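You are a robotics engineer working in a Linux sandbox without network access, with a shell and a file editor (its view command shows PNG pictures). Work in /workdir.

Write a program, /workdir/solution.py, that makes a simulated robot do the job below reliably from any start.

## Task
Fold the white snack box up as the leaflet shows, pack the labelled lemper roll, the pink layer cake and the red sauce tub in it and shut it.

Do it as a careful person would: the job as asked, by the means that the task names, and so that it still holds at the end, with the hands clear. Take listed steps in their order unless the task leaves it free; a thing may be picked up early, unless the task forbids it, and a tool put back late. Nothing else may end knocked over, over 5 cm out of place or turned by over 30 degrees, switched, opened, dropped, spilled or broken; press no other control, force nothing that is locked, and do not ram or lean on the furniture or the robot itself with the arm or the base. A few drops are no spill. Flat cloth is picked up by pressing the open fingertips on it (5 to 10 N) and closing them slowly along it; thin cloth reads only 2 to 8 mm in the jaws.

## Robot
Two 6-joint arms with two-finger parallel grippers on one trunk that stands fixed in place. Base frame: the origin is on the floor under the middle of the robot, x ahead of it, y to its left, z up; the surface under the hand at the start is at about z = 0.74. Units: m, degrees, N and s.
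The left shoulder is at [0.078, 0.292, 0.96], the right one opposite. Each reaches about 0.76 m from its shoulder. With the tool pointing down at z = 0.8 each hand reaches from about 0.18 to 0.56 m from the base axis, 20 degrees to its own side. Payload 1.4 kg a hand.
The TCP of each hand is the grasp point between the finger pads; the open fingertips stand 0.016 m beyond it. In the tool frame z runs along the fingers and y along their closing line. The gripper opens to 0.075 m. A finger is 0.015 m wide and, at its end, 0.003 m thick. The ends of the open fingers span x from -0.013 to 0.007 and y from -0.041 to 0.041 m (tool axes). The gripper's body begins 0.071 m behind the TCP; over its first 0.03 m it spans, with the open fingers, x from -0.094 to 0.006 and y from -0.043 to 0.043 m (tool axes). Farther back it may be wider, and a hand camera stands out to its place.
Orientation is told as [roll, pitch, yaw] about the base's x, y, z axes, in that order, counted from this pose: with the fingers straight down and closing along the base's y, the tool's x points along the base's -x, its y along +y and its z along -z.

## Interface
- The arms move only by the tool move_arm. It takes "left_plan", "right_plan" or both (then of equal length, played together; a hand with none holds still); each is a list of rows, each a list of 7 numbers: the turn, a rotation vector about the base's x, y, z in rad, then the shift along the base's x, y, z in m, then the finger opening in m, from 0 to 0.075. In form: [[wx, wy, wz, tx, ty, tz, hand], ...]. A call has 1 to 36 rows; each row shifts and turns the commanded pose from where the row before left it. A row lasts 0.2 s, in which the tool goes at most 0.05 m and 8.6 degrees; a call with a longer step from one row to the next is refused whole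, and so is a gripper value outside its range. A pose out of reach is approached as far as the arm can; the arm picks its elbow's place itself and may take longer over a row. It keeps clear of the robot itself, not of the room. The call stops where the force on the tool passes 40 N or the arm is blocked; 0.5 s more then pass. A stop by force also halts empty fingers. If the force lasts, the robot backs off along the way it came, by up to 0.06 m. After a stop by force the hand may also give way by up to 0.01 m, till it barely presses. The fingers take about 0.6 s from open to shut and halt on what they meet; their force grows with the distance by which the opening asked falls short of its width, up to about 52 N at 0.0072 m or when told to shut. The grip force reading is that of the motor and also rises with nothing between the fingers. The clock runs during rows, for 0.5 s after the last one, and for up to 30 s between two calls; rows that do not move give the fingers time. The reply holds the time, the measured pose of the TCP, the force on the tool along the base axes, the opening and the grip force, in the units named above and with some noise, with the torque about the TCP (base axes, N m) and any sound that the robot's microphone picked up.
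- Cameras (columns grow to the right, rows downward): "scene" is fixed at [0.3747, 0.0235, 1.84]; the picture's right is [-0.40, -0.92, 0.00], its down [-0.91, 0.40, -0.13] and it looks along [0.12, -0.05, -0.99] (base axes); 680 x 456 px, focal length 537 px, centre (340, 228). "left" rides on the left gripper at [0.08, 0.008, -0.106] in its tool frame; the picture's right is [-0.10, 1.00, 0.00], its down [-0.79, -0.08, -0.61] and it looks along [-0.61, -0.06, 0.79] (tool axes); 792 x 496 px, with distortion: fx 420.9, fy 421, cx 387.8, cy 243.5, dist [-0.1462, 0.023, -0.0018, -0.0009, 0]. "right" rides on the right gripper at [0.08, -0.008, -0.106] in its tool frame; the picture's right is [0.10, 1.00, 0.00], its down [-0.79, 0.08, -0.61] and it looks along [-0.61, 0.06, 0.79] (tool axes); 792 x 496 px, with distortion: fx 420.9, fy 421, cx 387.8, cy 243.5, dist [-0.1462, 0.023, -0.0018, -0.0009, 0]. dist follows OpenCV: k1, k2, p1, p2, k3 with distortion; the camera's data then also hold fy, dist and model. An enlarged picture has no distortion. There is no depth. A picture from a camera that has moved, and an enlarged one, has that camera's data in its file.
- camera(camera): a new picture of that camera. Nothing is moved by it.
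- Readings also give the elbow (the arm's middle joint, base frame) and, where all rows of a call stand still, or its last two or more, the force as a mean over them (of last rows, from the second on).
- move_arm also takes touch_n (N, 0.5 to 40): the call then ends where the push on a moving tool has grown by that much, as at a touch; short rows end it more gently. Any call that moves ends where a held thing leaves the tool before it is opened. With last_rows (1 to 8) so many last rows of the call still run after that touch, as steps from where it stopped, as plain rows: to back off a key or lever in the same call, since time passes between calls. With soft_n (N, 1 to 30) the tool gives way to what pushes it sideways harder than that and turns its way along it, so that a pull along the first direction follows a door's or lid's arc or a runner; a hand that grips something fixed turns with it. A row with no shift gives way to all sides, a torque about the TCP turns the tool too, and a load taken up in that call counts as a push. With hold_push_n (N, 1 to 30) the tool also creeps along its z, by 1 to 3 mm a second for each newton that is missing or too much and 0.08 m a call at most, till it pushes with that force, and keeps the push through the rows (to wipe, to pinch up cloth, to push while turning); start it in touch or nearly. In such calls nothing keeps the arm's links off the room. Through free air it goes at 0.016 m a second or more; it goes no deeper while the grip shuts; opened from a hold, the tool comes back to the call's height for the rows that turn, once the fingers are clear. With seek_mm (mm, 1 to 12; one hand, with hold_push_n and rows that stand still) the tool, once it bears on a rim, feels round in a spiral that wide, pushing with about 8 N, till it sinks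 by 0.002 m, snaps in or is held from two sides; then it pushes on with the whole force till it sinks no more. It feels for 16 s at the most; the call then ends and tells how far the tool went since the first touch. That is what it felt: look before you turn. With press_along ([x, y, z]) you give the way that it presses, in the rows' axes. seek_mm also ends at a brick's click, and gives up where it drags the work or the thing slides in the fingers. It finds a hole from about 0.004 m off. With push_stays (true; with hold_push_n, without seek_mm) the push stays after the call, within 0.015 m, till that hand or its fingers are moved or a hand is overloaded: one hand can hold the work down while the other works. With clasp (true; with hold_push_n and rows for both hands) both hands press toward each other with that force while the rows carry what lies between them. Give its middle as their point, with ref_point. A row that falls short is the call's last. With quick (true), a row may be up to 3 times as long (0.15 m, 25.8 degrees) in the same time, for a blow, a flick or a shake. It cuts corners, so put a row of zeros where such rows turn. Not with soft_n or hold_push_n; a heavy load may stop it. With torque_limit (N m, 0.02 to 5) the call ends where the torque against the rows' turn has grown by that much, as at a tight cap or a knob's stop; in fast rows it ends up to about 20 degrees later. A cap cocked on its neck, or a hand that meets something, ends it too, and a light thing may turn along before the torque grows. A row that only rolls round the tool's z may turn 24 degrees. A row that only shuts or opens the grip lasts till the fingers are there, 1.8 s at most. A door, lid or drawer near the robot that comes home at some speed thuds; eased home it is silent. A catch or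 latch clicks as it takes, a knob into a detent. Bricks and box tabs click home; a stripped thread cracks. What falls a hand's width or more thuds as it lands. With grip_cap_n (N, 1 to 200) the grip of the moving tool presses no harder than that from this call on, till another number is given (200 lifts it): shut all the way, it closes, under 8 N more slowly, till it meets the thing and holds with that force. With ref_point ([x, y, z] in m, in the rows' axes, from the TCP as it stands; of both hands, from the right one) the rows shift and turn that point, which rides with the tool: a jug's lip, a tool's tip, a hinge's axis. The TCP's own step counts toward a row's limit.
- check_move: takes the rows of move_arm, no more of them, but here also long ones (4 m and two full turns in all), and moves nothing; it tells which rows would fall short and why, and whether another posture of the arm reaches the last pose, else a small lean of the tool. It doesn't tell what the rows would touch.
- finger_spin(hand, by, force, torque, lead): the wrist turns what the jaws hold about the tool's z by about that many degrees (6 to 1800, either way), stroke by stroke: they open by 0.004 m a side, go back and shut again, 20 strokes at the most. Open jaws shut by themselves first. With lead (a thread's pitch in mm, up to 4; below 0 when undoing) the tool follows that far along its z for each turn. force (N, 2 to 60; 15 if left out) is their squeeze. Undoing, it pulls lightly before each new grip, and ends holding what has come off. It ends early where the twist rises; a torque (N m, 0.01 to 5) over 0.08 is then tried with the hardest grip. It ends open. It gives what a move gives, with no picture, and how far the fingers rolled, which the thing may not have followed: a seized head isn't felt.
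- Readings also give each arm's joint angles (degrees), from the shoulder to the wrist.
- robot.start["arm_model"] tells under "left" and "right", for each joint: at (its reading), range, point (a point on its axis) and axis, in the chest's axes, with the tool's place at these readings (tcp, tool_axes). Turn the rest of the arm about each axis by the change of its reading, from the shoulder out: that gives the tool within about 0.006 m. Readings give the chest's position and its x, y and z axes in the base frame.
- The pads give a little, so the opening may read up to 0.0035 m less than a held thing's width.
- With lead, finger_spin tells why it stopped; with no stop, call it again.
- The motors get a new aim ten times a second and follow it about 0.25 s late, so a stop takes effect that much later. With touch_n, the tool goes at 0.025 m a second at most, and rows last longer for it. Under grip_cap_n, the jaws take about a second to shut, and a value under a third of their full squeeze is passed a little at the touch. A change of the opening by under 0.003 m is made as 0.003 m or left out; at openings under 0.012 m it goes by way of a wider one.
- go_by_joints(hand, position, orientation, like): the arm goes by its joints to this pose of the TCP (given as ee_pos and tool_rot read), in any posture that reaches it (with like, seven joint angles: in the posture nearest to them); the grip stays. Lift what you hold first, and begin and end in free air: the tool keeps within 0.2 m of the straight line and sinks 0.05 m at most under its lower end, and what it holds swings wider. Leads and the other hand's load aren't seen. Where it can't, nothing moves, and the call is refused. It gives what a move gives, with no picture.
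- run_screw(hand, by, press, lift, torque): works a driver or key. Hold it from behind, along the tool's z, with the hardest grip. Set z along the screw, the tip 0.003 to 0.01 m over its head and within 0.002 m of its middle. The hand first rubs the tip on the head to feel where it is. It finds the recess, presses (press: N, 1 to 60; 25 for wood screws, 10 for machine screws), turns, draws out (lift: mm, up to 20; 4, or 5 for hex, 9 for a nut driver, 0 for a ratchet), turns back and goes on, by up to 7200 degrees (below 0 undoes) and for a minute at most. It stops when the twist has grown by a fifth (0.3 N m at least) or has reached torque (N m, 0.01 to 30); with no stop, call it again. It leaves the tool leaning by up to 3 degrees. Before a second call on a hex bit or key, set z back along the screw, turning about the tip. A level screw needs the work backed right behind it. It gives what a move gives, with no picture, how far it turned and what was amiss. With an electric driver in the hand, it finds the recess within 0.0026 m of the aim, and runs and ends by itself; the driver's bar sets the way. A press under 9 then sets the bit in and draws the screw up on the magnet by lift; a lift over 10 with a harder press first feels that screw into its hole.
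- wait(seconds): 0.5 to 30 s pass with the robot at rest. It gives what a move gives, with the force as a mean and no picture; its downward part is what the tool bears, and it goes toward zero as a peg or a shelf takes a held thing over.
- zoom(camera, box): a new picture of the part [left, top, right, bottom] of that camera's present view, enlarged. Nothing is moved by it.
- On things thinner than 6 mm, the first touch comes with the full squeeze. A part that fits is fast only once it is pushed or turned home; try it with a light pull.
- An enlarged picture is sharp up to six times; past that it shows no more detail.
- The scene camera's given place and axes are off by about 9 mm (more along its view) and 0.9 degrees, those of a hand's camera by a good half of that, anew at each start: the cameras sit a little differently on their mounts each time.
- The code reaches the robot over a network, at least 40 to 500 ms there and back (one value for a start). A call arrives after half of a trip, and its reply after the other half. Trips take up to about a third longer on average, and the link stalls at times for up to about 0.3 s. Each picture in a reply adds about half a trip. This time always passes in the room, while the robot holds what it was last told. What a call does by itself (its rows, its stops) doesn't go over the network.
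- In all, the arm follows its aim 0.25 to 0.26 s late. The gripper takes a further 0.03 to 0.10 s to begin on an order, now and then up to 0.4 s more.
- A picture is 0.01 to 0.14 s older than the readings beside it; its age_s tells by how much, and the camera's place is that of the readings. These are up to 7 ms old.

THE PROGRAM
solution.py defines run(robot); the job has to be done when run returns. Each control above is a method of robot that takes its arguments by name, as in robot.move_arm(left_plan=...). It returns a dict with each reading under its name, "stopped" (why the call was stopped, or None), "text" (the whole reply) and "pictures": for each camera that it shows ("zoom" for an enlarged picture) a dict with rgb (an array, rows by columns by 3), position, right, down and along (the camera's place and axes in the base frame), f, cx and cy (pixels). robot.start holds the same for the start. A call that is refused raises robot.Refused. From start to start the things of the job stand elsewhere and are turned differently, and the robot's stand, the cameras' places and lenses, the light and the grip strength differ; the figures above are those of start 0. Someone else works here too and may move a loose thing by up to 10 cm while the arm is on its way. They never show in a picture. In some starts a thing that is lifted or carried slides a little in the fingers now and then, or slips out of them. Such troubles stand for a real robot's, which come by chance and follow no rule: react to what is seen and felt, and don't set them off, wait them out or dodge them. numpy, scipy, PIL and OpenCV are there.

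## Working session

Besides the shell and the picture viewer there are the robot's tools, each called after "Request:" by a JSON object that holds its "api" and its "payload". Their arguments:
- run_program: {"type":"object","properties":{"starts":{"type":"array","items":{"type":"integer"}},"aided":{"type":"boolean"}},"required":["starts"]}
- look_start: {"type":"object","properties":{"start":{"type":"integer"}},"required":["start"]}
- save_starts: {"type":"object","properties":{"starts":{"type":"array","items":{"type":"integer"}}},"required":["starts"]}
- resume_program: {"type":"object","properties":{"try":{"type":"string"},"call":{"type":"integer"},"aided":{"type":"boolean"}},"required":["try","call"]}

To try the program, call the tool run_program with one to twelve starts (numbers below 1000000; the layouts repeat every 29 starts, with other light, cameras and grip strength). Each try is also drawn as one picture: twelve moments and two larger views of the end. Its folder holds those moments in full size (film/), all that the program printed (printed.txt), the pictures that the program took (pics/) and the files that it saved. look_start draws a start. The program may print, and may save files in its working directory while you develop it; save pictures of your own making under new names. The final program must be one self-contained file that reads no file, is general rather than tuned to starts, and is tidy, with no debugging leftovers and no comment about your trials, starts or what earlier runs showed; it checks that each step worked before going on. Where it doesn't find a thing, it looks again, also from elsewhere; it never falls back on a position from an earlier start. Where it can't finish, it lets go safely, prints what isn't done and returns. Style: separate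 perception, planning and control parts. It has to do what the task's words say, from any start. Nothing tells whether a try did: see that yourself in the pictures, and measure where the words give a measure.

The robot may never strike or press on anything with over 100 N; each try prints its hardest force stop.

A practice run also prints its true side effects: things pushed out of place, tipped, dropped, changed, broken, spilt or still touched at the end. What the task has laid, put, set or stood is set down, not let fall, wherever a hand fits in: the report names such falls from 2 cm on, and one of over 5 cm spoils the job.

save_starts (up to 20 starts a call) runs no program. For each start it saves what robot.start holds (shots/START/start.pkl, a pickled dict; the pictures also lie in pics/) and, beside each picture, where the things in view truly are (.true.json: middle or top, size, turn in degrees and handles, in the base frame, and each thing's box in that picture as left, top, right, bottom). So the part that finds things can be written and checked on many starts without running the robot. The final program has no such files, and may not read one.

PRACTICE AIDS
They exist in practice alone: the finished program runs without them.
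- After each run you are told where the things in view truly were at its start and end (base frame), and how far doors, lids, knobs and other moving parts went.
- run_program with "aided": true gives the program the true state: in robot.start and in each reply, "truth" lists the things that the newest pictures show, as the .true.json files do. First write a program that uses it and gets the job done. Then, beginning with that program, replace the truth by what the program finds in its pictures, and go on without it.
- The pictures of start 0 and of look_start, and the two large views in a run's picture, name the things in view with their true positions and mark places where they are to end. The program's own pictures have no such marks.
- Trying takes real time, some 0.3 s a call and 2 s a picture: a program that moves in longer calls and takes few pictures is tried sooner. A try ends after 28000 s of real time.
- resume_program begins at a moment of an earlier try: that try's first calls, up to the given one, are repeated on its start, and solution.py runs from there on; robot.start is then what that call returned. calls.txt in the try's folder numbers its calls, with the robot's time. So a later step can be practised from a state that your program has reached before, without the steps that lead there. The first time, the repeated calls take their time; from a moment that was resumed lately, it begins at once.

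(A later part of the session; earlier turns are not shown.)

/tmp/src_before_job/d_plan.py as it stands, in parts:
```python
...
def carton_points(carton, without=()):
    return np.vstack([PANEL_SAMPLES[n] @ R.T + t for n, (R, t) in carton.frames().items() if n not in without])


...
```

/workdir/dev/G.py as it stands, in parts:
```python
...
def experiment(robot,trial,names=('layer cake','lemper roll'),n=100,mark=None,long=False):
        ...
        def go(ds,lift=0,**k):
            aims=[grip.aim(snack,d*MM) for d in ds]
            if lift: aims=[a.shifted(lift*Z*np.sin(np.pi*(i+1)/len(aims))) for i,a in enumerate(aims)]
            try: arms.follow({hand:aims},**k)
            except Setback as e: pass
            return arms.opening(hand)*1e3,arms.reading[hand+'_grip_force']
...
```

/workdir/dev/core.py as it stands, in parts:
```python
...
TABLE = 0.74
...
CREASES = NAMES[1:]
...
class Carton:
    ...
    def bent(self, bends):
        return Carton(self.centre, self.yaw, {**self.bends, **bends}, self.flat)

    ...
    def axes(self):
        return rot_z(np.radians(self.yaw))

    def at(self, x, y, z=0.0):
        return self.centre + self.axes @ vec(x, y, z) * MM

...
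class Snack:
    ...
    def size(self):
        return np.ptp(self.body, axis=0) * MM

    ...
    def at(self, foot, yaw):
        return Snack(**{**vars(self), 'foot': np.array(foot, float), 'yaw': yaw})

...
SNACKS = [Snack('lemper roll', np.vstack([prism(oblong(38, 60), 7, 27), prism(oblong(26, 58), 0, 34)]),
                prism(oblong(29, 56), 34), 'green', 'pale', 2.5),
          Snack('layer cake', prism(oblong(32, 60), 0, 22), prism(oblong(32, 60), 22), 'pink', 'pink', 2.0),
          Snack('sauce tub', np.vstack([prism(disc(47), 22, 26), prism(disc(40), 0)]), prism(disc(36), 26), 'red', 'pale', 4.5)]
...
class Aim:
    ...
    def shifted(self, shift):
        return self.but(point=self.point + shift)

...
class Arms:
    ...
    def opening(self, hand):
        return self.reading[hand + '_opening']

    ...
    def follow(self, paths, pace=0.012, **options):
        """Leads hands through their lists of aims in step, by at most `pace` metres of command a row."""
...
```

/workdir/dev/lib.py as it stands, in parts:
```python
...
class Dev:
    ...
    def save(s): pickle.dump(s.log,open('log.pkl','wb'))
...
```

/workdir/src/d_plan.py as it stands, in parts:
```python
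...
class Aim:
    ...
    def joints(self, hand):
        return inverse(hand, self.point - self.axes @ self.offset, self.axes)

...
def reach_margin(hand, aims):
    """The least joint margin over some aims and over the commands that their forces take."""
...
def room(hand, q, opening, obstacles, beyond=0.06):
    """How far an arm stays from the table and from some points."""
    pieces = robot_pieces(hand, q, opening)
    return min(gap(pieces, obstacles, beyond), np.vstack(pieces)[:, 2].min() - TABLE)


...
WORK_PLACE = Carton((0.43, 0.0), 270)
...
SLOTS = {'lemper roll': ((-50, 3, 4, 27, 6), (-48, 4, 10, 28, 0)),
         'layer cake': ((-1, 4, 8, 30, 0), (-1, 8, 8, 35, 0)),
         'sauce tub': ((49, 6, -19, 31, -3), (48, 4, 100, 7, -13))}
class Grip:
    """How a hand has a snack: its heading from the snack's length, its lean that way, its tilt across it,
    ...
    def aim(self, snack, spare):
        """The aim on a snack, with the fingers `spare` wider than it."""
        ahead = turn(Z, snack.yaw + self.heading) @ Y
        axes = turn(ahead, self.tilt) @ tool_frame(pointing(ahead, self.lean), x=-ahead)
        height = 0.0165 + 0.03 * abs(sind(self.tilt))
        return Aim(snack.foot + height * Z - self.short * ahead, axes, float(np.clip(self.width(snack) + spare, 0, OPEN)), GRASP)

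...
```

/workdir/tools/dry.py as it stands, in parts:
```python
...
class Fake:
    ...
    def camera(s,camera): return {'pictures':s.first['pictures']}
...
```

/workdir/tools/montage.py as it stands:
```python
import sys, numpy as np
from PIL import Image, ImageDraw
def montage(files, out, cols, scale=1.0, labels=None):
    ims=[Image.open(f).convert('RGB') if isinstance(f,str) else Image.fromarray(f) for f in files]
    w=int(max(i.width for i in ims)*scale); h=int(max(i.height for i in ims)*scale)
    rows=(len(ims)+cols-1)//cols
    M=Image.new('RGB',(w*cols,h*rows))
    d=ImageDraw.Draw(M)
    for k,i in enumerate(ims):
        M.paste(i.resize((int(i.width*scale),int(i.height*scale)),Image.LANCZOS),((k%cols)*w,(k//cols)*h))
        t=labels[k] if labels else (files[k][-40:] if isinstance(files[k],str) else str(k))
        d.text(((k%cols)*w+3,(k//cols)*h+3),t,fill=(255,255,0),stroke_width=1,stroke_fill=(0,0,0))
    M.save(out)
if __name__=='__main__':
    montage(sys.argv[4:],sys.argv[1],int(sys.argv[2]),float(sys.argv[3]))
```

```bash
cd /workdir
grep NOTE runs/101_start153/log.txt | sed -n '1,6p;100,103p' | cut -c1-120; grep -n -B1 -A8 "^SLOTS" src/d_plan.py | cut -c1-170; sed -n '/^def any_grips/,$p' src/d_plan.py; grep -n -E "^(GRASP|HOVER|PAD|TIP)" src/*.py; grep -n "def robot_pieces" -B22 -A14 src/b_model.py | sed -n '12,40p'; ls runs/101_start153/pics | tail -3
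```

```text
  NOTE 39 stopped in row 4 (left hand): the held thing left the tool; the commanded pose is now the measured one
  NOTE 54 stopped in row 1 (left hand): the held thing left the tool; the commanded pose is now the measured one
  NOTE 59 stopped in row 6 (left hand): the held thing left the tool; the commanded pose is now the measured one
  NOTE 66 stopped in row 4 (left hand): the held thing left the tool; the commanded pose is now the measured one
  NOTE 70 stopped in row 6 (left hand): the held thing left the tool; the commanded pose is now the measured one
  NOTE 83 stopped in row 6 (left hand): the held thing left the tool; the commanded pose is now the measured one
  NOTE 655 stopped in row 1 (left hand): the held thing left the tool; the commanded pose is now the measured one
  NOTE 659 stopped in row 1 (left hand): the held thing left the tool; the commanded pose is now the measured one
  NOTE 661 stopped in row 2 (left hand): the held thing left the tool; the commanded pose is now the measured one
  NOTE 662 stopped in row 1 (left hand): the held thing left the tool; the commanded pose is now the measured one
556-# Ways into the box that leave room for the hand: x, y, the hand's heading from the box's y, its lean and its tilt.
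557:SLOTS = {'lemper roll': ((-50, 3, 4, 27, 6), (-48, 4, 10, 28, 0)),
558-         'layer cake': ((-1, 4, 8, 30, 0), (-1, 8, 8, 35, 0)),
559-         'sauce tub': ((49, 6, -19, 31, -3), (48, 4, 100, 7, -13))}
560-
561-
562-class Grip:
563-    """How a hand has a snack: its heading from the snack's length, its lean that way, its tilt across it,
564-    and how far it stays short of the snack's middle."""
565-
def any_grips(snack, obstacles):
    """All grips that reach a snack, the squarest first."""
    headings = ([(h, 0) for h in range(0, 360, 30)] if snack.round else
                [(h + d, abs(d) / 15 + 3 * (h % 180 > 0)) for h in (0, 90, 180, 270) for d in (0, 15, -15, 30, -30)])
    postures = [(lean, tilt, 0) for lean in (-30, -15, 0, 15, 28, 38, 46) for tilt in (0, 12, -12)] + [(49, 0, s) for s in (0, 0.5, 0.85)]
    grips = [(cost + abs(tilt) / 15 + abs(lean - 15) / 25 + 5 * share + rank,
              Grip(hand, heading, lean, tilt, share * snack.size[int(abs(sind(heading)) < 0.75)] / 2))
             for rank, hand in enumerate(hands_for(snack)) for heading, cost in headings for lean, tilt, share in postures]
    return (grip for _, grip in sorted(grips, key=lambda pair: pair[0]) if feasible(grip.hand, grip.approach(snack), obstacles))


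def crowding(feet, swept, others):
    """How far places fall short of leaving room for the work and for fingers between the snacks."""
    short = np.maximum(0.05 - cKDTree(swept[:, :2]).query(feet[..., :2])[0], 0)
    return short + sum(np.maximum(0.095 - np.linalg.norm(feet - other.foot, axis=-1), 0) for other in others)


def lowest_way(grip, snack, parked, obstacles):
    """Stations from one place to another: just off the bare table, but well above anything that lies on it."""
    for height, clearance in ((0.012, 0.02), (0.03, 0.02), (0.045, 0.004)):
        stations = [snack, lifted(snack, height), lifted(parked, height), parked]
        passage = np.vstack([station.placed(station.body) for station in stations[1:3]])
        if gap([passage], obstacles) >= clearance and grip.can_carry(stations, obstacles):
            return stations
    return None


def plan_parking(snack, others, swept, tabletop, obstacles, skip=0):
    """A grip and the stations that bring a snack to a free place, turned so that it can be packed from there."""
    feet = MAP_POINTS[::4, ::4].reshape(-1, 3)
    known = tabletop.bare[tabletop.cells(feet)] | (np.linalg.norm(feet - snack.foot, axis=1) < 0.06)
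    feet = feet[known & (tabletop.inset(feet) > 0.04) & (cKDTree(obstacles).query(feet)[0] > 0.045)]
    grips = list(islice(any_grips(snack, obstacles), 12 + 2 * skip))
    for grip in grips[2 * skip:] + grips[:2 * skip]:
        out = np.linalg.norm(level(feet - SHOULDER[grip.hand]), axis=1)
        cost = (20 * crowding(feet, swept, others) + 0.3 * np.linalg.norm(feet - snack.foot, axis=1) + 2 * np.maximum(abs(out - 0.42) - 0.12, 0)
                + 3 * np.maximum(0.07 - tabletop.inset(feet), 0) + 99 * (out > 0.61))
        for foot in feet[np.argsort(cost)[:40]]:
            for twist in (0, 30, -30, 60, -60):
                yaw = bearing(foot - SHOULDER[grip.hand]) + twist * SIDE[grip.hand] - 90
                for parked in (snack.at(foot, yaw + flip) for flip in ([-grip.heading] if snack.round else (0, 180))):
                    if feasible(grip.hand, grip.approach(parked), obstacles) and next(packing_grips(parked, obstacles), None):
                        stations = lowest_way(grip, snack, parked, obstacles)
                        if stations:
                            return grip, stations
    return None
src/d_plan.py:12:TIP = vec(-1.5, 0, 16) * MM
src/d_plan.py:554:GRASP = vec(-2, 0, 8) * MM
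src/d_plan.py:555:HOVER = 0.065
229-    ends = (vec(-38, 24) + opening / MM / 2) * SIDE[hand]
230-    return cuboid((-20, 12), ends, (-80, -66)) * MM
231-
232-
233-def arm_pieces(hand, q):
234-    """Wrist motor, wrist, forearm and upper arm in the base frame."""
235-    _, _, joints, axes = arm_links(hand, q)
236-    motor = rod(joints[4] - 0.035 * SIDE[hand] * axes[4], joints[4] + 0.098 * SIDE[hand] * axes[4], 0.036)
237-    return [motor] + [rod(joints[i], joints[i + 1], 0.048) for i in (3, 2, 1)]
238-
239-
240:def robot_pieces(hand, q, opening):
241-    p, R = forward(hand, q)
242-    return [piece @ R.T + p for piece in gripper_pieces(opening)] + arm_pieces(hand, q)
551_left.png
553_left.json
553_left.png
```

```bash
cd /workdir; rm -f view/a.png; ls runs/101_start153/pics | grep png | tr '\n' ' '; python3 - <<'E'
from PIL import Image
import glob
fs=sorted(glob.glob('/workdir/runs/101_start153/pics/*left.png'))[-2:]+sorted(glob.glob('/workdir/runs/100_start153/pics/*left.png'))[-1:]+sorted(glob.glob('/workdir/runs/101_start153/film/*'))[9:10]
ims=[Image.open(f).convert('RGB').resize((600,376)) for f in fs]
o=Image.new('RGB',(1200,752))
for i,m in enumerate(ims): o.paste(m,(600*(i%2),376*(i//2)))
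o.save('/workdir/view/a.png')
E
sed -n '652,666p' runs/101_start153/calls.txt | tr '\n' ';'; sed -n '/^def gripper_pieces/,/^def arm_pieces/p' src/b_model.py
```

```text
000_left.png 000_right.png 000_scene.png 002_scene.png 003_zoom.png 006_left.png 009_left.png 012_left.png 017_right.png 019_right.png 022_right.png 024_left.png 025_right.png 026_zoom.png 027_zoom.png 028_zoom.png 029_left.png 031_right.png 032_scene.png 033_zoom.png 034_zoom.png 037_left.png 039_left.png 1049_scene.png 547_scene.png 548_zoom.png 549_zoom.png 551_left.png 553_left.png 652 851.0 s move_arm;653 852.8 s move_arm;654 854.1 s move_arm;655 855.1 s move_arm;656 855.9 s move_arm;657 857.6 s move_arm;658 859.0 s move_arm;659 860.6 s move_arm;660 861.4 s move_arm;661 862.5 s move_arm;662 863.1 s move_arm;663 864.7 s move_arm;664 866.1 s move_arm;665 867.0 s move_arm;666 868.8 s move_arm;def gripper_pieces(opening):
    """The gripper's pieces in the tool frame (m): fingers, palm, camera."""
    fingers = [(piece + vec(0, opening / MM / 2, 0)) * vec(1, s, 1) for piece in FINGER for s in (1, -1)]
    return [piece * MM for piece in fingers + PALM + CAMERA_MOUNT]


def slider_piece(opening, hand):
    """The plate that carries one finger and reaches across the hand camera's view."""
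    ends = (vec(-38, 24) + opening / MM / 2) * SIDE[hand]
    return cuboid((-20, 12), ends, (-80, -66)) * MM


def arm_pieces(hand, q):
```

View /workdir/view/a.png

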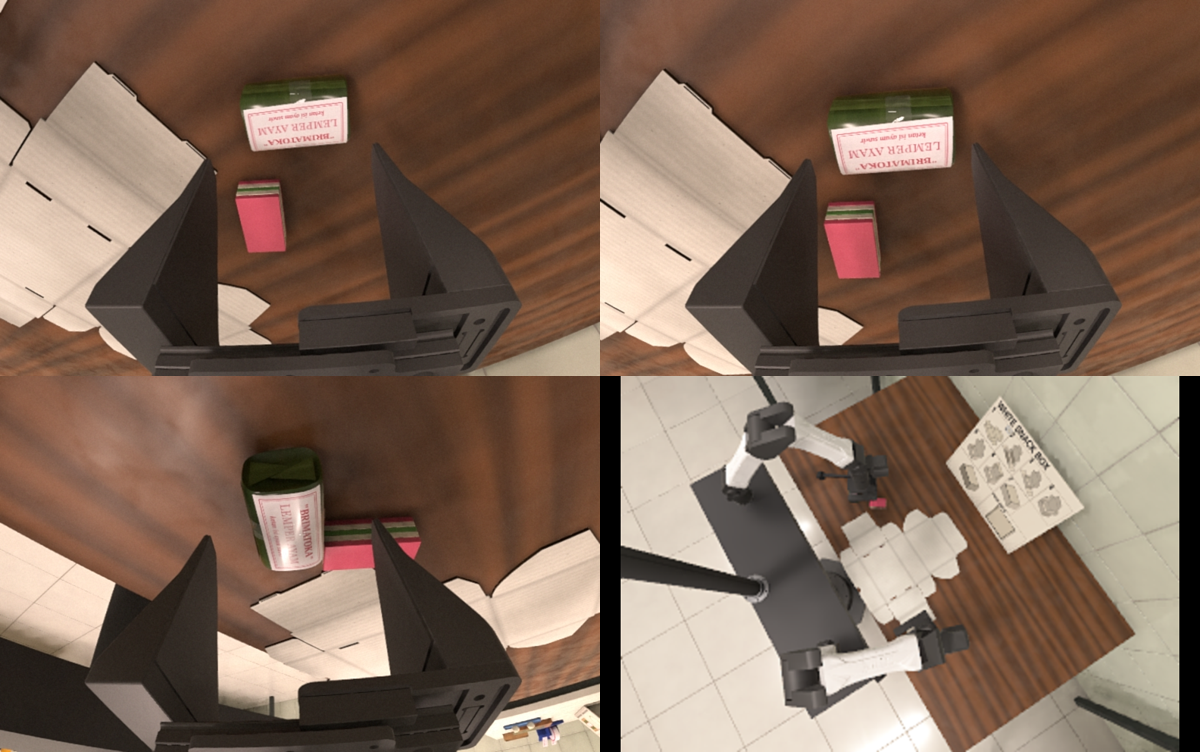

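```bash
cd /workdir; sed -n '/^FINGER/,/^def gripper_pieces/p' src/b_model.py | cut -c1-200; sed -n '/^def gap/,/^def rest_aim/p' src/d_plan.py | head -60; cat tools/plans.py | cut -c1-200
```

```text
FINGER = [np.array([(5, 0, 16), (-8, 0, 15), (6, 3, 15), (-8, 3, 15), (11, 0, -58), (11, 22, -58), (-59, 0, -58), (-59, 16, -58)], float),
          np.array([(11, 0, -58), (11, 22, -58), (-59, 0, -58), (-59, 16, -58), (12, 0, -72), (12, 23, -72), (-90, 0, -72), (-90, 16, -72)], float)]
PALM = [cuboid((-94, 6), (-50, 50), (-95, -71)), rod(vec(-44, 0, -90), vec(-44, 0, -140), 34)]
CAMERA_MOUNT = [rod(vec(-20, 0, -125), vec(85, 0, -118), 7), cuboid((72, 106), (-24, 24), (-136, -102))]


def gripper_pieces(opening):
def gap(pieces, points, beyond=0.06):
    """How near convex pieces come to points; anything farther than `beyond` counts as that far."""
    least = beyond
    for corners in pieces:
        near = points[((points > corners.min(0) - least) & (points < corners.max(0) + least)).all(1)]
        if len(near):
            planes = ConvexHull(corners).equations
            least = min(least, (near @ planes[:, :3].T + planes[:, 3]).max(1).min())
    return least


def rest_aim(hand):
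import sys; sys.path.insert(0,'/workdir/dev')
from L import *
from lay import LAY
ims=[]
def formed(C): 
    return C.bent({**{c:90 for c in CREASES if c not in('lid','flap',('wing',1),('wing',-1))},'front':88,'back':89})
import os
SEED=int(os.environ.get('SEED',0)); rng=np.random.default_rng(SEED)
def jog(p,T=None):
    while SEED:
        a=rng.uniform(0,6.28); q=np.array(p[:2])+rng.uniform(.04,.1)*vec(np.cos(a),np.sin(a))
        if T.inset(vec(*q,TABLE))>0.04: return q
    return np.array(p[:2])
for n in map(int,sys.argv[1:]) if sys.argv[1:] else range(29):
    rng=np.random.default_rng([SEED,n]); r=pickle.load(open(f'/workdir/shots/{n}/start.pkl','rb')); E=Estimate(); t0=time.time()
    v=view_of(r['pictures']['scene'],'scene',r); hid=E.robot_cover(v); C0,sc=find_carton(v,hid,Carton((0.45,0),LAY[n]['box'][1]),[0]); C=Carton(*LAY[n]['box']); v.place=v.place+C.centre-C0.centre
    p=v.project(carton_points(C))[0]; p=p[v.inside(p)].round().astype(int); p=p[~hid[p[:,1],p[:,0]]]; white=np.median(v.rgb[p[:,1],p[:,0]],0)+4
    t=tint_masks(v,white); T=Tabletop(); T.add(v,t,hid)
    pts=cv2.findNonZero(cv2.morphologyEx(T.bare.astype(np.uint8),cv2.MORPH_OPEN,round_kernel(4))); x,y,w,h=cv2.boundingRect(pts); R=np.zeros_like(T.bare); R[y:y+h,x:x+w]=1; T.bare=T.bare|(R&~T.covered
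    if SEED%2: C=Carton(jog(C.centre,T),C.yaw)
    S=[s.at((*(LAY[n][k][0] if SEED%2 else jog(LAY[n][k][0],T)),TABLE),LAY[n][k][1]) for k,s in zip(('roll','cake','tub'),SNACKS)]
    if sys.argv[1:]: print("fix",T.fixtures.min(0),T.fixtures.max(0),len(T.fixtures),T.fixtures[T.fixtures[:,0]<.6][::20])
    side=1 if cosd(C.yaw)<0 else -1; B=Bench(side,T.overrun(Bench(side,0).flat)); sw=swept_points(C,B,T); out='side %d back %.0f'%(side,450-B.flat.centre[0]*1e3)
    m=np.dstack([T.bare*90+(T.extent>0)*60,(T.extent>0)*100,T.covered*80]).astype(np.uint8); m[T.cells(sw)]=(200,200,120); m[T.cells(T.fixtures)]=255
    for i in range(3):
        others=S[:i]+S[i+1:]; obs=np.vstack([carton_points(C),T.obstacles()]+[o.points() for o in others]); m[T.cells(S[i].points())]=(255,0,0)
        if crowding(S[i].foot,sw,[])>0.008 or not next(packing_grips(S[i],obs),None):
            P=plan_parking(S[i],others,sw,T,obs)
            if P: g=P[0]; S[i]=P[1][-1]; out+=' | %d:%s h%d l%d t%d z%.0f crowd%.0f'%(i,g.hand[0],g.heading,g.lean,g.tilt,(P[1][1].foot[2]-TABLE)*1e3,crowding(S[i].foot,sw,others)*1e3); m[T.cells(S[i]
            else: out+=' | %d:NONE at %s %d grips %d'%(i,S[i].foot[:2],S[i].yaw,len(list(islice(any_grips(S[i],obs),12))))
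    t1=time.time(); out+=' | slide'
    for k in range(8):
        if C.near(B.flat,0.014,4): break
        W=plan_slide_way(C,C.towards(B.flat,1/FOLLOWS),T); A=plan_slide(W,T)
        if A is None:
            W=plan_slide_way(C,Carton(W[-1].centre,C.yaw),T); out+=' drag'
            try: A=plan_drag(W,T)
            except Setback: out+=' FAIL'; break
        c=max(map(len,A.values())); out+=' %d/%d'%(c,len(W)); C=C.towards(W[c-1],FOLLOWS)
    t2=time.time(); F=formed(WORK_PLACE); out+=' | pack'
    for i in range(3):
        obs=np.vstack([carton_points(F,('base',)),T.obstacles()]+[o.points() for o in S[i+1:]]); P=plan_packing(S[i],F,obs)
        if not P:
            Q=plan_parking(S[i],S[i+1:],carton_points(F),T,obs); out+=' aside'
            if Q: S[i]=Q[1][-1]; P=plan_packing(S[i],F,obs)
        out+=' NONE' if not P else ' %s%d'%(P[0].hand[0],P[0].lean)+('' if P[1][2].foot[1]!=S[i].foot[1] else 'D')
        if P: S[i]=P[1][-1]
        elif sys.argv[1:]:
            print('  snack',i,S[i].foot,S[i].yaw,[(g.hand[0],round(g.heading),g.lean) for g,_ in packing_grips(S[i],obs)][:8])
            for g,(x,y,hd) in islice(packing_grips(S[i],obs),1):
                yaw=F.yaw+hd-g.heading; k=S[i]; b=k.at(F.at(-165*SIDE[g.hand],-25),yaw)
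                st=[k,lifted(k,0.048),lifted(b,0.048),lifted(b,0.08),k.at(F.at(x,y-20,80),yaw),k.at(F.at(x,y-8,40),yaw),k.at(F.at(x,y,3),yaw)]
                for c,a in g.carry(st): print('    ',F.local(c.foot).round(),round(reach_margin(g.hand,[a])),round(xmin(g.hand,a)),round(1e3*room(g.hand,a.joints(g.hand),a.opening,obs)),round(1e3*gap(
            for sl in SLOTS[S[i].name][:1]:
                a=Grip('left',0,*sl[3:]).approach(S[i])[-1]; print('   tip height',(np.vstack(gripper_pieces(a.opening))@a.axes.T+a.point-a.axes@a.offset)[:,2].min()-TABLE)
    print(n,out,'%.0f/%.0f/%.0fs'%(t1-t0,t2-t1,time.time()-t2),flush=True); ims.append(m[::-1,::-1][30:230,30:400].copy())
```

```bash
cd /workdir; grep -n -A9 -E "^def (room|feasible|reach_margin)" src/d_plan.py | cut -c1-170; cat > /tmp/slots.py <<'E'
import sys; sys.path.insert(0,'/workdir/dev')
from L import *
F=WORK_PLACE.bent({**{c:90 for c in CREASES if c not in('lid','flap',('wing',1),('wing',-1))},'front':88,'back':89})
obs=carton_points(F,('base',)); obs=obs[obs[:,2]>TABLE+0.008]
def score(snack,hand,x,y,hd,lean,spare):
    g=Grip(hand,90,lean); s=snack.at(F.at(x,y,3),F.yaw+hd-90); a=g.aim(s,spare); q=a.joints(hand)
    if q is None: return -99,-99
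    return room(hand,q,a.opening,obs)*1e3,reach_margin(hand,[a])
for hand,xs in (('left',(-33,-20)),):
  for x in xs:
    for y in (-28,-22,-16,-10,10,18,24,30):
        r=sorted(((*score(SNACKS[0],hand,x,y,hd,l,0.006),hd,l) for hd in (-10,0,10,20,160,170,180,190) for l in range(-20,50,5)),key=lambda t:-min(t[0],t[1]*2))
        print(hand,x,y,' '.join('room%.0f reach%.0f hd%d l%d |'%t for t in r[:3]))
for s,sl in ((0,SLOTS['lemper roll'][0]),(1,SLOTS['layer cake'][0])):
    g=Grip('left',0,*sl[3:]); k=SNACKS[s].at(F.at(*sl[:2],3),F.yaw+sl[2]); a=g.aim(k,0.006); print('now',room('left',a.joints('left'),a.opening,obs)*1e3)
E
python3 /tmp/slots.py
```

```text
71:def reach_margin(hand, aims):
72-    """The least joint margin over some aims and over the commands that their forces take."""
73-    margins = []
74-    for aim in aims:
75-        q = aim.joints(hand)
76-        margins += [joint_margin(q)] + ([] if q is None else [joint_margin(aim.command(hand, q))])
77-    return min(margins)
78-
79-
80-def drawn_in(hand, aim):
--
91:def feasible(hand, aims, obstacles=None, clearance=0.003):
92-    if reach_margin(hand, aims) < 5:
93-        return False
94-    poses = [(aim, aim.joints(hand)) for aim in aims]
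95-    return (all(trunk_margin(hand, aim.command(hand, q), aim.opening) > 0.015 for aim, q in poses) and
96-            (obstacles is None or all(room(hand, q, aim.opening, obstacles, clearance) >= clearance for aim, q in poses)))
97-
98-
99-def gap(pieces, points, beyond=0.06):
100-    """How near convex pieces come to points; anything farther than `beyond` counts as that far."""
--
118:def room(hand, q, opening, obstacles, beyond=0.06):
119-    """How far an arm stays from the table and from some points."""
120-    pieces = robot_pieces(hand, q, opening)
121-    return min(gap(pieces, obstacles, beyond), np.vstack(pieces)[:, 2].min() - TABLE)
122-
123-
124-def outward(hand, point):
125-    return unit(level(point - SHOULDER[hand]))
126-
127-
left -33 -28 room5 reach64 hd0 l20 | room3 reach57 hd0 l15 | room3 reach55 hd10 l15 |
left -33 -22 room6 reach63 hd0 l20 | room5 reach70 hd0 l25 | room3 reach60 hd10 l20 |
left -33 -16 room5 reach69 hd0 l25 | room4 reach62 hd0 l20 | room4 reach69 hd0 l30 |
left -33 -10 room8 reach64 hd10 l25 | room5 reach69 hd0 l25 | room4 reach69 hd0 l30 |
left -33 10 room9 reach61 hd10 l35 | room6 reach58 hd20 l35 | room6 reach57 hd10 l40 |
left -33 18 room9 reach57 hd10 l40 | room8 reach62 hd10 l35 | room6 reach53 hd20 l40 |
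left -33 24 room9 reach54 hd10 l45 | room9 reach58 hd10 l40 | room4 reach53 hd20 l40 |
left -33 30 room9 reach54 hd10 l45 | room9 reach49 hd20 l45 | room5 reach58 hd10 l40 |
left -20 -28 room5 reach62 hd0 l20 | room5 reach55 hd0 l15 | room2 reach57 hd-10 l15 |
left -20 -22 room10 reach61 hd0 l20 | room6 reach68 hd0 l25 | room3 reach64 hd-10 l20 |
left -20 -16 room9 reach68 hd0 l25 | room7 reach64 hd-10 l20 | room7 reach61 hd0 l20 |
left -20 -10 room9 reach67 hd0 l25 | room9 reach68 hd0 l30 | room8 reach71 hd-10 l25 |
left -20 10 room9 reach69 hd0 l30 | room9 reach66 hd0 l35 | room9 reach61 hd10 l35 |
left -20 18 room9 reach66 hd0 l35 | room9 reach59 hd0 l45 | room9 reach62 hd0 l40 |
left -20 24 room9 reach66 hd0 l35 | room9 reach59 hd0 l45 | room9 reach57 hd10 l40 |
left -20 30 room9 reach53 hd10 l45 | room9 reach60 hd0 l45 | room9 reach63 hd0 l40 |
now 5.502415469668398
now 9.071796769724362
```

```bash
cd /workdir; cat > solution.py <<'E'
import sys,os; sys.path.insert(0,'/workdir/dev')
from G import *
d,cap,cap2={66:(-4.5,2.0,2.0),95:(-6.5,2.5,2.5),124:(-6.5,2.0,1.5),153:(-4.5,3.5,3.5)}[int(os.getcwd().split('start')[-1])]
def trial(go,k,cake,w):
    s,grip,snack=go.s,go.grip,go.snack; A,h=s.arms,grip.hand; off=w-32
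    go([15]*3); c=go([d]*8,grip_cap_n=cap); a=grip.aim(snack,d*MM); lost=0
    try: A.follow({h:[a.shifted(0.025*Z)]},holding=True,grip_cap_n=cap2)
    except Setback: lost=1
    e=A.opening(h)*1e3,A.reading[h+'_grip_force']
    if lost or k%25==0:
        t=[x for x in s.eyes.robot.camera(camera=h)['truth'] if snack.name in x['name']]
        if t: print('z',k,lost,'%.0f'%((t[0]['centre'][2]-TABLE-snack.size[2]/2)*1e3),'%.0f'%((t[0]['centre']-snack.foot)@a.axes[:,0]*1e3),t[0].get('tilt'))
    try: A.follow({h:[a]})
    except Setback: pass
    return (c[0]-off,c[1]),(e[0]-off,e[1])
def run(robot): experiment(robot,trial,n=130,long=True)
E
```

```text
(no output)
```

Request:
{"api": "run_program", "payload": {"starts": [66,95,124,153], "aided": true}}

```text
start 66: the program ran to its end; ended at 1987 s after 1177 calls; force stops 0; side effects: none; picture: runs/102_start66/film.png
truly, at the start (base frame, m): white snack box middle [0.346, -0.155, 0.741], turned -89.0 degrees; labelled lemper roll middle [0.389, 0.161, 0.757], turned 149.0 degrees; white snack box inside top [0.35, -0.155, 0.743], turned -89.0 degrees; pink layer cake middle [0.448, 0.078, 0.751], turned -124.0 degrees; red sauce tub middle [0.282, -0.449, 0.753], turned -166.0 degrees; white snack box left front ear middle [0.251, -0.035, 0.741], turned to -0.0 degrees (shut 90.0, open 0.0); white snack box left wall top middle [0.343, 0.012, 0.741], turned to 0.0 degrees (shut 90.0, open 0.0); white snack box left inner wall middle [0.342, 0.047, 0.741], turned to 0.0 degrees (shut 90.0, open 0.0); white snack box left outer wall middle [0.344, -0.024, 0.741], turned to 0.0 degrees (shut 90.0, open 0.0); white snack box right outer wall middle [0.349, -0.286, 0.741], turned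 to 0.0 degrees (shut 90.0, open 0.0); white snack box right wall top middle [0.35, -0.322, 0.741], turned to 0.0 degrees (shut 90.0, open 0.0); white snack box right front ear middle [0.256, -0.279, 0.741], turned to -0.0 degrees (shut 90.0, open 0.0); white snack box right inner wall middle [0.35, -0.357, 0.741], turned to 0.0 degrees (shut 90.0, open 0.0); white snack box right back ear middle [0.441, -0.276, 0.741], turned to 0.0 degrees (shut 90.0, open 0.0); white snack box left back ear middle [0.437, -0.031, 0.741], turned to 0.0 degrees (shut 90.0, open 0.0); white snack box front wall middle [0.253, -0.157, 0.741], turned to 0.0 degrees (shut 90.0, open 0.0)
truly, at the end (base frame, m): white snack box middle [0.346, -0.155, 0.741], turned -89.0 degrees; labelled lemper roll middle [0.394, 0.161, 0.757], turned 134.0 degrees; white snack box inside top [0.35, -0.155, 0.743], turned -89.0 degrees; pink layer cake middle [0.418, 0.114, 0.751], turned -136.0 degrees; red sauce tub middle [0.282, -0.449, 0.753], turned -166.0 degrees; white snack box right inner wall middle [0.35, -0.357, 0.741], turned to 0.0 degrees (shut 90.0, open 0.0); white snack box right wall top middle [0.35, -0.322, 0.741], turned to 0.0 degrees (shut 90.0, open 0.0); white snack box right front ear middle [0.256, -0.279, 0.741], turned to -0.0 degrees (shut 90.0, open 0.0); white snack box right outer wall middle [0.349, -0.286, 0.741], turned to 0.0 degrees (shut 90.0, open 0.0); white snack box right back ear middle [0.441, -0.276, 0.741], turned to 0.0 degrees (shut 90.0, open 0.0); white snack box front wall middle [0.253, -0.157, 0.741], turned to 0.0 degrees (shut 90.0, open 0.0); white snack box back wall middle [0.44, -0.153, 0.741], turned to -0.0 degrees (shut 90.0, open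 0.0); white snack box right lid wing middle [0.536, -0.263, 0.741], turned to 0.0 degrees (shut 90.0, open 0.0); white snack box lid middle [0.533, -0.151, 0.741], turned to -0.0 degrees (shut 90.0, open 0.0); white snack box left inner wall middle [0.342, 0.047, 0.741], turned to 0.0 degrees (shut 90.0, open 0.0); white snack box left front ear middle [0.251, -0.035, 0.741], turned to -0.0 degrees (shut 90.0, open 0.0)
truly, parts that move: white snack box left front ear turns from 90 (shut) to 0 (open) degrees: -0 at the start, -0 to -0 on the way, -0 at the end; white snack box left wall top turns from 90 (shut) to 0 (open) degrees: 0 at the start, 0 to 0 on the way, 0 at the end; white snack box left inner wall turns from 90 (shut) to 0 (open) degrees: 0 at the start, 0 to 0 on the way, 0 at the end; white snack box left outer wall turns from 90 (shut) to 0 (open) degrees: 0 at the start, 0 to 0 on the way, 0 at the end; white snack box right outer wall turns from 90 (shut) to 0 (open) degrees: 0 at the start, 0 to 0 on the way, 0 at the end; white snack box right wall top turns from 90 (shut) to 0 (open) degrees: 0 at the start, 0 to 0 on the way, 0 at the end; white snack box right front ear turns from 90 (shut) to 0 (open) degrees: -0 at the start, -0 to -0 on the way, -0 at the end; white snack box right inner wall turns from 90 (shut) to 0 (open) degrees: 0 at the start, 0 to 0 on the way, 0 at the end
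ok | setbacks 0 | lid=-0.0

start 95: the program ran to its end; ended at 2003 s after 1215 calls; force stops 2, the hardest at 40 N; side effects: sb roll broken; picture: runs/102_start95/film.png
truly, at the start (base frame, m): white snack box middle [0.346, -0.155, 0.741], turned -89.0 degrees; labelled lemper roll middle [0.389, 0.161, 0.757], turned 149.0 degrees; white snack box inside top [0.35, -0.155, 0.743], turned -89.0 degrees; pink layer cake middle [0.448, 0.078, 0.751], turned -124.0 degrees; red sauce tub middle [0.282, -0.449, 0.753], turned -166.0 degrees; white snack box left front ear middle [0.251, -0.035, 0.741], turned to -0.0 degrees (shut 90.0, open 0.0); white snack box left inner wall middle [0.342, 0.047, 0.741], turned to 0.0 degrees (shut 90.0, open 0.0); white snack box left wall top middle [0.343, 0.012, 0.741], turned to 0.0 degrees (shut 90.0, open 0.0); white snack box left outer wall middle [0.344, -0.024, 0.741], turned to 0.0 degrees (shut 90.0, open 0.0); white snack box right outer wall middle [0.349, -0.286, 0.741], turned to 0.0 degrees (shut 90.0, open 0.0); white snack box right wall top middle [0.35, -0.322, 0.741], turned to 0.0 degrees (shut 90.0, open 0.0); white snack box left back ear middle [0.437, -0.031, 0.741], turned to 0.0 degrees (shut 90.0, open 0.0); white snack box right front ear middle [0.256, -0.279, 0.741], turned to -0.0 degrees (shut 90.0, open 0.0); white snack box right inner wall middle [0.35, -0.357, 0.741], turned to 0.0 degrees (shut 90.0, open 0.0); white snack box front wall middle [0.253, -0.157, 0.741], turned to 0.0 degrees (shut 90.0, open 0.0); white snack box right back ear middle [0.441, -0.276, 0.741], turned to 0.0 degrees (shut 90.0, open 0.0)
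truly, at the end (base frame, m): white snack box middle [0.346, -0.155, 0.741], turned -89.0 degrees; labelled lemper roll middle [0.388, 0.165, 0.757], turned 127.0 degrees; white snack box inside top [0.35, -0.155, 0.743], turned -89.0 degrees; pink layer cake middle [0.405, 0.1, 0.751], turned -138.0 degrees; red sauce tub middle [0.282, -0.449, 0.753], turned -166.0 degrees; white snack box right inner wall middle [0.35, -0.357, 0.741], turned to 0.0 degrees (shut 90.0, open 0.0); white snack box right wall top middle [0.35, -0.322, 0.741], turned to 0.0 degrees (shut 90.0, open 0.0); white snack box right front ear middle [0.256, -0.279, 0.741], turned to -0.0 degrees (shut 90.0, open 0.0); white snack box right outer wall middle [0.349, -0.286, 0.741], turned to 0.0 degrees (shut 90.0, open 0.0); white snack box right back ear middle [0.441, -0.276, 0.741], turned to 0.0 degrees (shut 90.0, open 0.0); white snack box front wall middle [0.253, -0.157, 0.741], turned to 0.0 degrees (shut 90.0, open 0.0); white snack box right lid wing middle [0.536, -0.263, 0.741], turned to 0.0 degrees (shut 90.0, open 0.0); white snack box back wall middle [0.44, -0.153, 0.741], turned to -0.0 degrees (shut 90.0, open 0.0); white snack box lid middle [0.533, -0.151, 0.741], turned to -0.0 degrees (shut 90.0, open 0.0); white snack box left inner wall middle [0.342, 0.047, 0.741], turned to 0.0 degrees (shut 90.0, open 0.0); white snack box left front ear middle [0.251, -0.035, 0.741], turned to -0.0 degrees (shut 90.0, open 0.0)
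truly, parts that move: white snack box left front ear turns from 90 (shut) to 0 (open) degrees: -0 at the start, -0 to -0 on the way, -0 at the end; white snack box left inner wall turns from 90 (shut) to 0 (open) degrees: 0 at the start, 0 to 0 on the way, 0 at the end; white snack box left wall top turns from 90 (shut) to 0 (open) degrees: 0 at the start, 0 to 0 on the way, 0 at the end; white snack box left outer wall turns from 90 (shut) to 0 (open) degrees: 0 at the start, 0 to 0 on the way, 0 at the end; white snack box right outer wall turns from 90 (shut) to 0 (open) degrees: 0 at the start, 0 to 0 on the way, 0 at the end; white snack box right wall top turns from 90 (shut) to 0 (open) degrees: 0 at the start, 0 to 0 on the way, 0 at the end; white snack box left back ear turns from 90 (shut) to 0 (open) degrees: 0 at the start, 0 to 0 on the way, 0 at the end; white snack box right front ear turns from 90 (shut) to 0 (open) degrees: -0 at the start, -0 to -0 on the way, -0 at the end
ok | setbacks 0 | lid=-0.0

start 124: the program ran to its end; ended at 1957 s after 1221 calls; force stops 0; side effects: sb roll broken; picture: runs/102_start124/film.png
truly, at the start (base frame, m): white snack box middle [0.346, -0.155, 0.741], turned -89.0 degrees; labelled lemper roll middle [0.389, 0.161, 0.757], turned 149.0 degrees; white snack box inside top [0.35, -0.155, 0.743], turned -89.0 degrees; pink layer cake middle [0.448, 0.078, 0.751], turned -124.0 degrees; red sauce tub middle [0.282, -0.449, 0.753], turned -166.0 degrees; white snack box right outer wall middle [0.349, -0.286, 0.741], turned to 0.0 degrees (shut 90.0, open 0.0); white snack box right wall top middle [0.35, -0.322, 0.741], turned to 0.0 degrees (shut 90.0, open 0.0); white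 snack box right front ear middle [0.256, -0.279, 0.741], turned to -0.0 degrees (shut 90.0, open 0.0); white snack box right back ear middle [0.442, -0.276, 0.741], turned to 0.0 degrees (shut 90.0, open 0.0); white snack box right inner wall middle [0.35, -0.357, 0.741], turned to 0.0 degrees (shut 90.0, open 0.0); white snack box front wall middle [0.253, -0.157, 0.741], turned to 0.0 degrees (shut 90.0, open 0.0); white snack box back wall middle [0.441, -0.153, 0.741], turned to -0.0 degrees (shut 90.0, open 0.0); white snack box right lid wing middle [0.536, -0.262, 0.741], turned to 0.0 degrees (shut 90.0, open 0.0); white snack box lid middle [0.533, -0.151, 0.741], turned to -0.0 degrees (shut 90.0, open 0.0); white snack box left outer wall middle [0.344, -0.024, 0.741], turned to 0.0 degrees (shut 90.0, open 0.0); white snack box left front ear middle [0.251, -0.034, 0.741], turned to -0.0 degrees (shut 90.0, open 0.0)
truly, at the end (base frame, m): white snack box middle [0.346, -0.155, 0.741], turned -89.0 degrees; labelled lemper roll middle [0.404, 0.153, 0.757], turned 151.0 degrees; white snack box inside top [0.35, -0.155, 0.743], turned -89.0 degrees; pink layer cake middle [0.437, 0.061, 0.751], turned -123.0 degrees; red sauce tub middle [0.282, -0.449, 0.753], turned -166.0 degrees; white snack box right inner wall middle [0.35, -0.357, 0.741], turned to 0.0 degrees (shut 90.0, open 0.0); white snack box right wall top middle [0.35, -0.322, 0.741], turned to 0.0 degrees (shut 90.0, open 0.0); white snack box right front ear middle [0.256, -0.279, 0.741], turned to -0.0 degrees (shut 90.0, open 0.0); white snack box right outer wall middle [0.349, -0.286, 0.741], turned to 0.0 degrees (shut 90.0, open 0.0); white snack box right back ear middle [0.442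, -0.276, 0.741], turned to 0.0 degrees (shut 90.0, open 0.0); white snack box front wall middle [0.253, -0.157, 0.741], turned to 0.0 degrees (shut 90.0, open 0.0); white snack box right lid wing middle [0.536, -0.262, 0.741], turned to 0.0 degrees (shut 90.0, open 0.0); white snack box back wall middle [0.441, -0.153, 0.741], turned to -0.0 degrees (shut 90.0, open 0.0); white snack box lid middle [0.533, -0.151, 0.741], turned to -0.0 degrees (shut 90.0, open 0.0); white snack box left inner wall middle [0.342, 0.047, 0.741], turned to 0.0 degrees (shut 90.0, open 0.0); white snack box left front ear middle [0.251, -0.034, 0.741], turned to -0.0 degrees (shut 90.0, open 0.0)
truly, parts that move: white snack box right outer wall turns from 90 (shut) to 0 (open) degrees: 0 at the start, 0 to 0 on the way, 0 at the end; white snack box right wall top turns from 90 (shut) to 0 (open) degrees: 0 at the start, 0 to 0 on the way, 0 at the end; white snack box right front ear turns from 90 (shut) to 0 (open) degrees: -0 at the start, -0 to -0 on the way, -0 at the end; white snack box right back ear turns from 90 (shut) to 0 (open) degrees: 0 at the start, 0 to 0 on the way, 0 at the end; white snack box right inner wall turns from 90 (shut) to 0 (open) degrees: 0 at the start, 0 to 0 on the way, 0 at the end; white snack box front wall turns from 90 (shut) to 0 (open) degrees: 0 at the start, 0 to 0 on the way, 0 at the end; white snack box back wall turns from 90 (shut) to 0 (open) degrees: -0 at the start, -0 to -0 on the way, -0 at the end; white snack box right lid wing turns from 90 (shut) to 0 (open) degrees: 0 at the start, 0 to 0 on the way, 0 at the end
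ok | setbacks 0 | lid=-0.0

start 153: the program ran to its end; ended at 1926 s after 1140 calls; force stops 0; side effects: none; picture: runs/102_start153/film.png
truly, at the start (base frame, m): white snack box middle [0.346, -0.155, 0.741], turned -89.0 degrees; labelled lemper roll middle [0.389, 0.161, 0.757], turned 149.0 degrees; white snack box inside top [0.35, -0.155, 0.743], turned -89.0 degrees; pink layer cake middle [0.448, 0.078, 0.751], turned -124.0 degrees; red sauce tub middle [0.282, -0.449, 0.753], turned -166.0 degrees; white snack box right outer wall middle [0.349, -0.286, 0.741], turned to 0.0 degrees (shut 90.0, open 0.0); white snack box right wall top middle [0.35, -0.322, 0.741], turned to 0.0 degrees (shut 90.0, open 0.0); white snack box right inner wall middle [0.35, -0.357, 0.741], turned to 0.0 degrees (shut 90.0, open 0.0); white snack box right front ear middle [0.256, -0.279, 0.741], turned to -0.0 degrees (shut 90.0, open 0.0); white snack box right back ear middle [0.441, -0.276, 0.741], turned to 0.0 degrees (shut 90.0, open 0.0); white snack box left front ear middle [0.251, -0.035, 0.741], turned to -0.0 degrees (shut 90.0, open 0.0); white snack box left wall top middle [0.343, 0.012, 0.741], turned to 0.0 degrees (shut 90.0, open 0.0); white snack box left inner wall middle [0.342, 0.047, 0.741], turned to 0.0 degrees (shut 90.0, open 0.0); white snack box left outer wall middle [0.344, -0.024, 0.741], turned to 0.0 degrees (shut 90.0, open 0.0); white snack box front wall middle [0.253, -0.157, 0.741], turned to 0.0 degrees (shut 90.0, open 0.0); white snack box back wall middle [0.44, -0.153, 0.741], turned to -0.0 degrees (shut 90.0, open 0.0)
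truly, at the end (base frame, m): white snack box middle [0.346, -0.155, 0.741], turned -89.0 degrees; labelled lemper roll middle [0.385, 0.168, 0.757], turned 129.0 degrees; white snack box inside top [0.35, -0.155, 0.743], turned -89.0 degrees; pink layer cake middle [0.403, 0.106, 0.751], turned -138.0 degrees; red sauce tub middle [0.282, -0.449, 0.753], turned -166.0 degrees; white snack box right inner wall middle [0.35, -0.357, 0.741], turned to 0.0 degrees (shut 90.0, open 0.0); white snack box right wall top middle [0.35, -0.322, 0.741], turned to 0.0 degrees (shut 90.0, open 0.0); white snack box right front ear middle [0.256, -0.279, 0.741], turned to -0.0 degrees (shut 90.0, open 0.0); white snack box right outer wall middle [0.349, -0.286, 0.741], turned to 0.0 degrees (shut 90.0, open 0.0); white snack box right back ear middle [0.441, -0.276, 0.741], turned to 0.0 degrees (shut 90.0, open 0.0); white snack box front wall middle [0.253, -0.157, 0.741], turned to 0.0 degrees (shut 90.0, open 0.0); white snack box right lid wing middle [0.536, -0.263, 0.741], turned to 0.0 degrees (shut 90.0, open 0.0); white snack box back wall middle [0.44, -0.153, 0.741], turned to -0.0 degrees (shut 90.0, open 0.0); white snack box lid middle [0.533, -0.151, 0.741], turned to -0.0 degrees (shut 90.0, open 0.0); white snack box left inner wall middle [0.342, 0.047, 0.741], turned to 0.0 degrees (shut 90.0, open 0.0); white snack box left front ear middle [0.251, -0.035, 0.741], turned to -0.0 degrees (shut 90.0, open 0.0)
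truly, parts that move: white snack box right outer wall turns from 90 (shut) to 0 (open) degrees: 0 at the start, 0 to 0 on the way, 0 at the end; white snack box right wall top turns from 90 (shut) to 0 (open) degrees: 0 at the start, 0 to 0 on the way, 0 at the end; white snack box right inner wall turns from 90 (shut) to 0 (open) degrees: 0 at the start, 0 to 0 on the way, 0 at the end; white snack box right front ear turns from 90 (shut) to 0 (open) degrees: -0 at the start, -0 to -0 on the way, -0 at the end; white snack box right back ear turns from 90 (shut) to 0 (open) degrees: 0 at the start, 0 to 0 on the way, 0 at the end; white snack box left front ear turns from 90 (shut) to 0 (open) degrees: -0 at the start, -0 to -0 on the way, -0 at the end; white snack box left wall top turns from 90 (shut) to 0 (open) degrees: 0 at the start, 0 to 0 on the way, 0 at the end; white snack box left inner wall turns from 90 (shut) to 0 (open) degrees: 0 at the start, 0 to 0 on the way, 0 at the end
ok | setbacks 0 | lid=-0.0
```

```bash
cd /workdir; for d in runs/102_start{66,95,124,153}; do echo $d; grep -h "^>" $d/log.txt; grep -c NOTE $d/log.txt; grep -h "^z " $d/log.txt | head -24 | cut -c3- | tr '\n' ';'; echo; done
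```

```text
runs/102_start66
> layer cake
> o 998b799989ba99997899999999999999998878868888888888988788788888889a8778888878677888769886666686666668666868866666666666666666688688
> g 2223322222222212322222122222212221122113122212122222221211222212322221112232222212132220000000000000000000000000000000000000000000
> o ..................................................................................................................................
> g 2122322222212122432112112221122221122123112112122221321221222112221221112212221112132220000000000000000000000000000000000000000000
> lemper roll
> o 8666666667668767668788878676687666786888987878968879989988688766899876978997768767887886699787899986876888876668786687886868887878
> g 1112101112012122211221222221101011221223333132312233112213231221234132132231211223123221133323232232212212022111111122222313232433
> o .......................................................8..........................................................................
> g 1121111123112311133123223132222111322333323113312343203113333321333332223233213112323113222323322223243333231333123343323222423333
75
0 0 17 4 1;25 0 18 6 1;41 1 2 8 1;50 0 19 8 1;75 0 18 11 1;100 0 0 19 0;125 0 0 23 0;0 1 5 3 0;25 0 21 -5 1;48 1 11 -9 0;50 0 20 -8 0;55 1 0 -9 0;75 0 17 -15 2;86 1 0 -15 0;100 0 20 -16 0;125 0 19 -17 1;
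runs/102_start95
> layer cake
> o aa55686666665666666666655555555566665666666666666666666666666666666665666666666666666666666666666666666666666666666666666666566666
> g 2234320000000010000000000000000000000000000000000000000000000000000000000000000000000000000000000000000000000000000000000000000000
> o .....5............................................................................................................................
> g 2244200000000000000000000000000000000000000000000000000000000000000000000000000000000000000000000000000000000000000000000000000000
> lemper roll
> o 6655555555556555a68766565666656555665656665665555658666566565666665565867866656666565556556686566676556666665566566565656665656568
> g 2333333343333333223322112131221122223322333231112112221133224233220012213221212321111112210323222331111223321101223122221430022233
> o ..................................................................................................................................
> g 2343334343432334332313101131111121342223322231221213333333324233221123223222222212111221112322222341212322222222133231323331012233
114
0 0 17 5 1;5 1 0 4 0;25 0 0 12 0;50 0 0 12 0;75 0 0 12 0;100 0 0 12 0;125 0 0 12 0;0 0 21 4 0;25 0 19 -7 0;28 1 5 -6 1;37 1 18 -13 0;50 0 16 -17 9;75 0 15 -21 14;100 0 20 -21 4;107 1 16 -21 0;116 1 19 -18 1;125 0 19 -13 3;
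runs/102_start124
> layer cake
> o 56596768678685685686868689967a7959689686666686865686899999679967b68689986859b86868668696699969686899999685868676866568967676956868
> g 3232323132231331332313232223232231222222343323233322112233322232232322223132323231331313323232323123222423132323233322322323243121
> o .....................................................6............................................................................
> g 3342333132231432331323232213222232322223232213123313132222322133332322223233313231322323333231222221322323232423234331232322242131
> lemper roll
> o 6455465555554658656668556666466565565665665566566856656655556656656655565566665665566665665665655666565655656655665566565656656556
> g 2333323233333222233222332112201110212111212112112222111111111111111221110112111112111110111211111211011121111111111211121213111211
> o ..................................................................................................................................
> g 2322323322333231233220221133212333322133233433232122311431321213132333133221101321331112322322143232323131212311132242423423321121
118
0 0 19 3 1;25 0 19 1 0;50 0 19 1 1;53 1 18 0 0;75 0 19 -2 0;100 0 19 -7 0;125 0 15 -16 1;0 0 20 3 0;25 0 20 -18 1;50 0 13 -21 14;51 1 15 -20 8;75 0 11 -19 19;100 0 19 -16 0;125 0 12 -20 19;
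runs/102_start153
> layer cake
> o 787b788896666666666666666666666666666666666666666666666666666666666666666666666666666666666666666666666666666666666666666666666666
> g 2223222220000000000000010000000000000000000000000000000000000000000000000000000000000000000000000000000000000000000000000000000000
> o ........7.........................................................................................................................
> g 2222322200000000000000000000000000000000000000000000000000000000000000000000000000000000000000000000000000000000000000000000000000
> lemper roll
> o 76678786768a78688688586666668a866666877888766666684466786876886778684776788667887a7877666776778a68668668668668787668a8888678888766
> g 2222111241233323312071212221131121212221221121112123122221323232231323321121233223201211111222332311222231111213321133232331221011
> o ....................8.............................88................8.............................................................
> g 2222123122333312122143111113132221122421313111113311103211313344321232223133333333311111113123331332221233323133322123222222002311
38
0 0 16 4 1;8 1 0 4 0;25 0 0 10 0;50 0 0 14 0;75 0 0 14 0;100 0 0 14 0;125 0 0 14 0;0 0 18 4 0;25 0 21 -6 0;50 0 19 -15 2;75 0 19 -17 2;100 0 19 -16 1;124 1 0 -21 0;125 1 0 -17 0;
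```

```bash
cd /workdir; rm -f view/a.png; python3 - <<'E'
from PIL import Image
import glob,re
fs=[]
for s in (153,95):
    a=sorted(glob.glob('/workdir/runs/102_start%d/pics/*left.png'%s),key=lambda f:int(re.search(r'(\d+)_left',f).group(1))); a=[f for f in a if int(re.search(r'(\d+)_left',f).group(1))>38][:4]; print([f[-12:] for f in a]); fs+=a[-3:]
ims=[Image.open(f).convert('RGB').crop((150,100,650,450)).resize((400,280)) for f in fs]
o=Image.new('RGB',(1200,560))
for i,m in enumerate(ims): o.paste(m,(400*(i%3),280*(i//3)))
o.save('/workdir/view/a.png')
E
grep NOTE runs/102_start153/log.txt | head -8 | cut -c1-60; sed -n '38,80p' runs/102_start153/calls.txt | awk '{printf "%s:%s%s ",$1,$2,substr($4,1,1)}'
```

```text
['045_left.png', '094_left.png', '176_left.png', '288_left.png']
['039_left.png', '045_left.png', '074_left.png', '171_left.png']
  NOTE 36 stopped in row 4 (left hand): the held thing left 
  NOTE 42 stopped in row 4 (left hand): the held thing left 
  NOTE 47 stopped in row 4 (left hand): the held thing left 
  NOTE 56 stopped in row 3 (left hand): the held thing left 
  NOTE 61 stopped in row 5 (left hand): the held thing left 
  NOTE 62 stopped in row 2 (left hand): the held thing left 
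  NOTE 71 stopped in row 4 (left hand): the held thing left 
  NOTE 77 stopped in row 3 (left hand): the held thing left 
38:46.3m 39:46.4c 40:47.6m 41:49.0m 42:51.2m 43:52.8m 44:54.0m 45:55.2m 46:56.5m 47:58.6m 48:60.2m 49:61.5m 50:62.6m 51:64.0m 52:67.2m 53:68.4m 54:69.6m 55:71.0m 56:73.1m 57:74.8m 58:76.0m 59:77.2m 60:78.6m 61:80.8m 62:81.5m 63:82.7m 64:83.9m 65:85.1m 66:86.5m 67:89.7m 68:90.9m 69:92.1m 70:93.5m 71:95.8m 72:97.4m 73:98.6m 74:99.8m 75:101.2m 76:104.6m 77:106.2m 78:106.2c 79:107.3m 80:108.7m 
```

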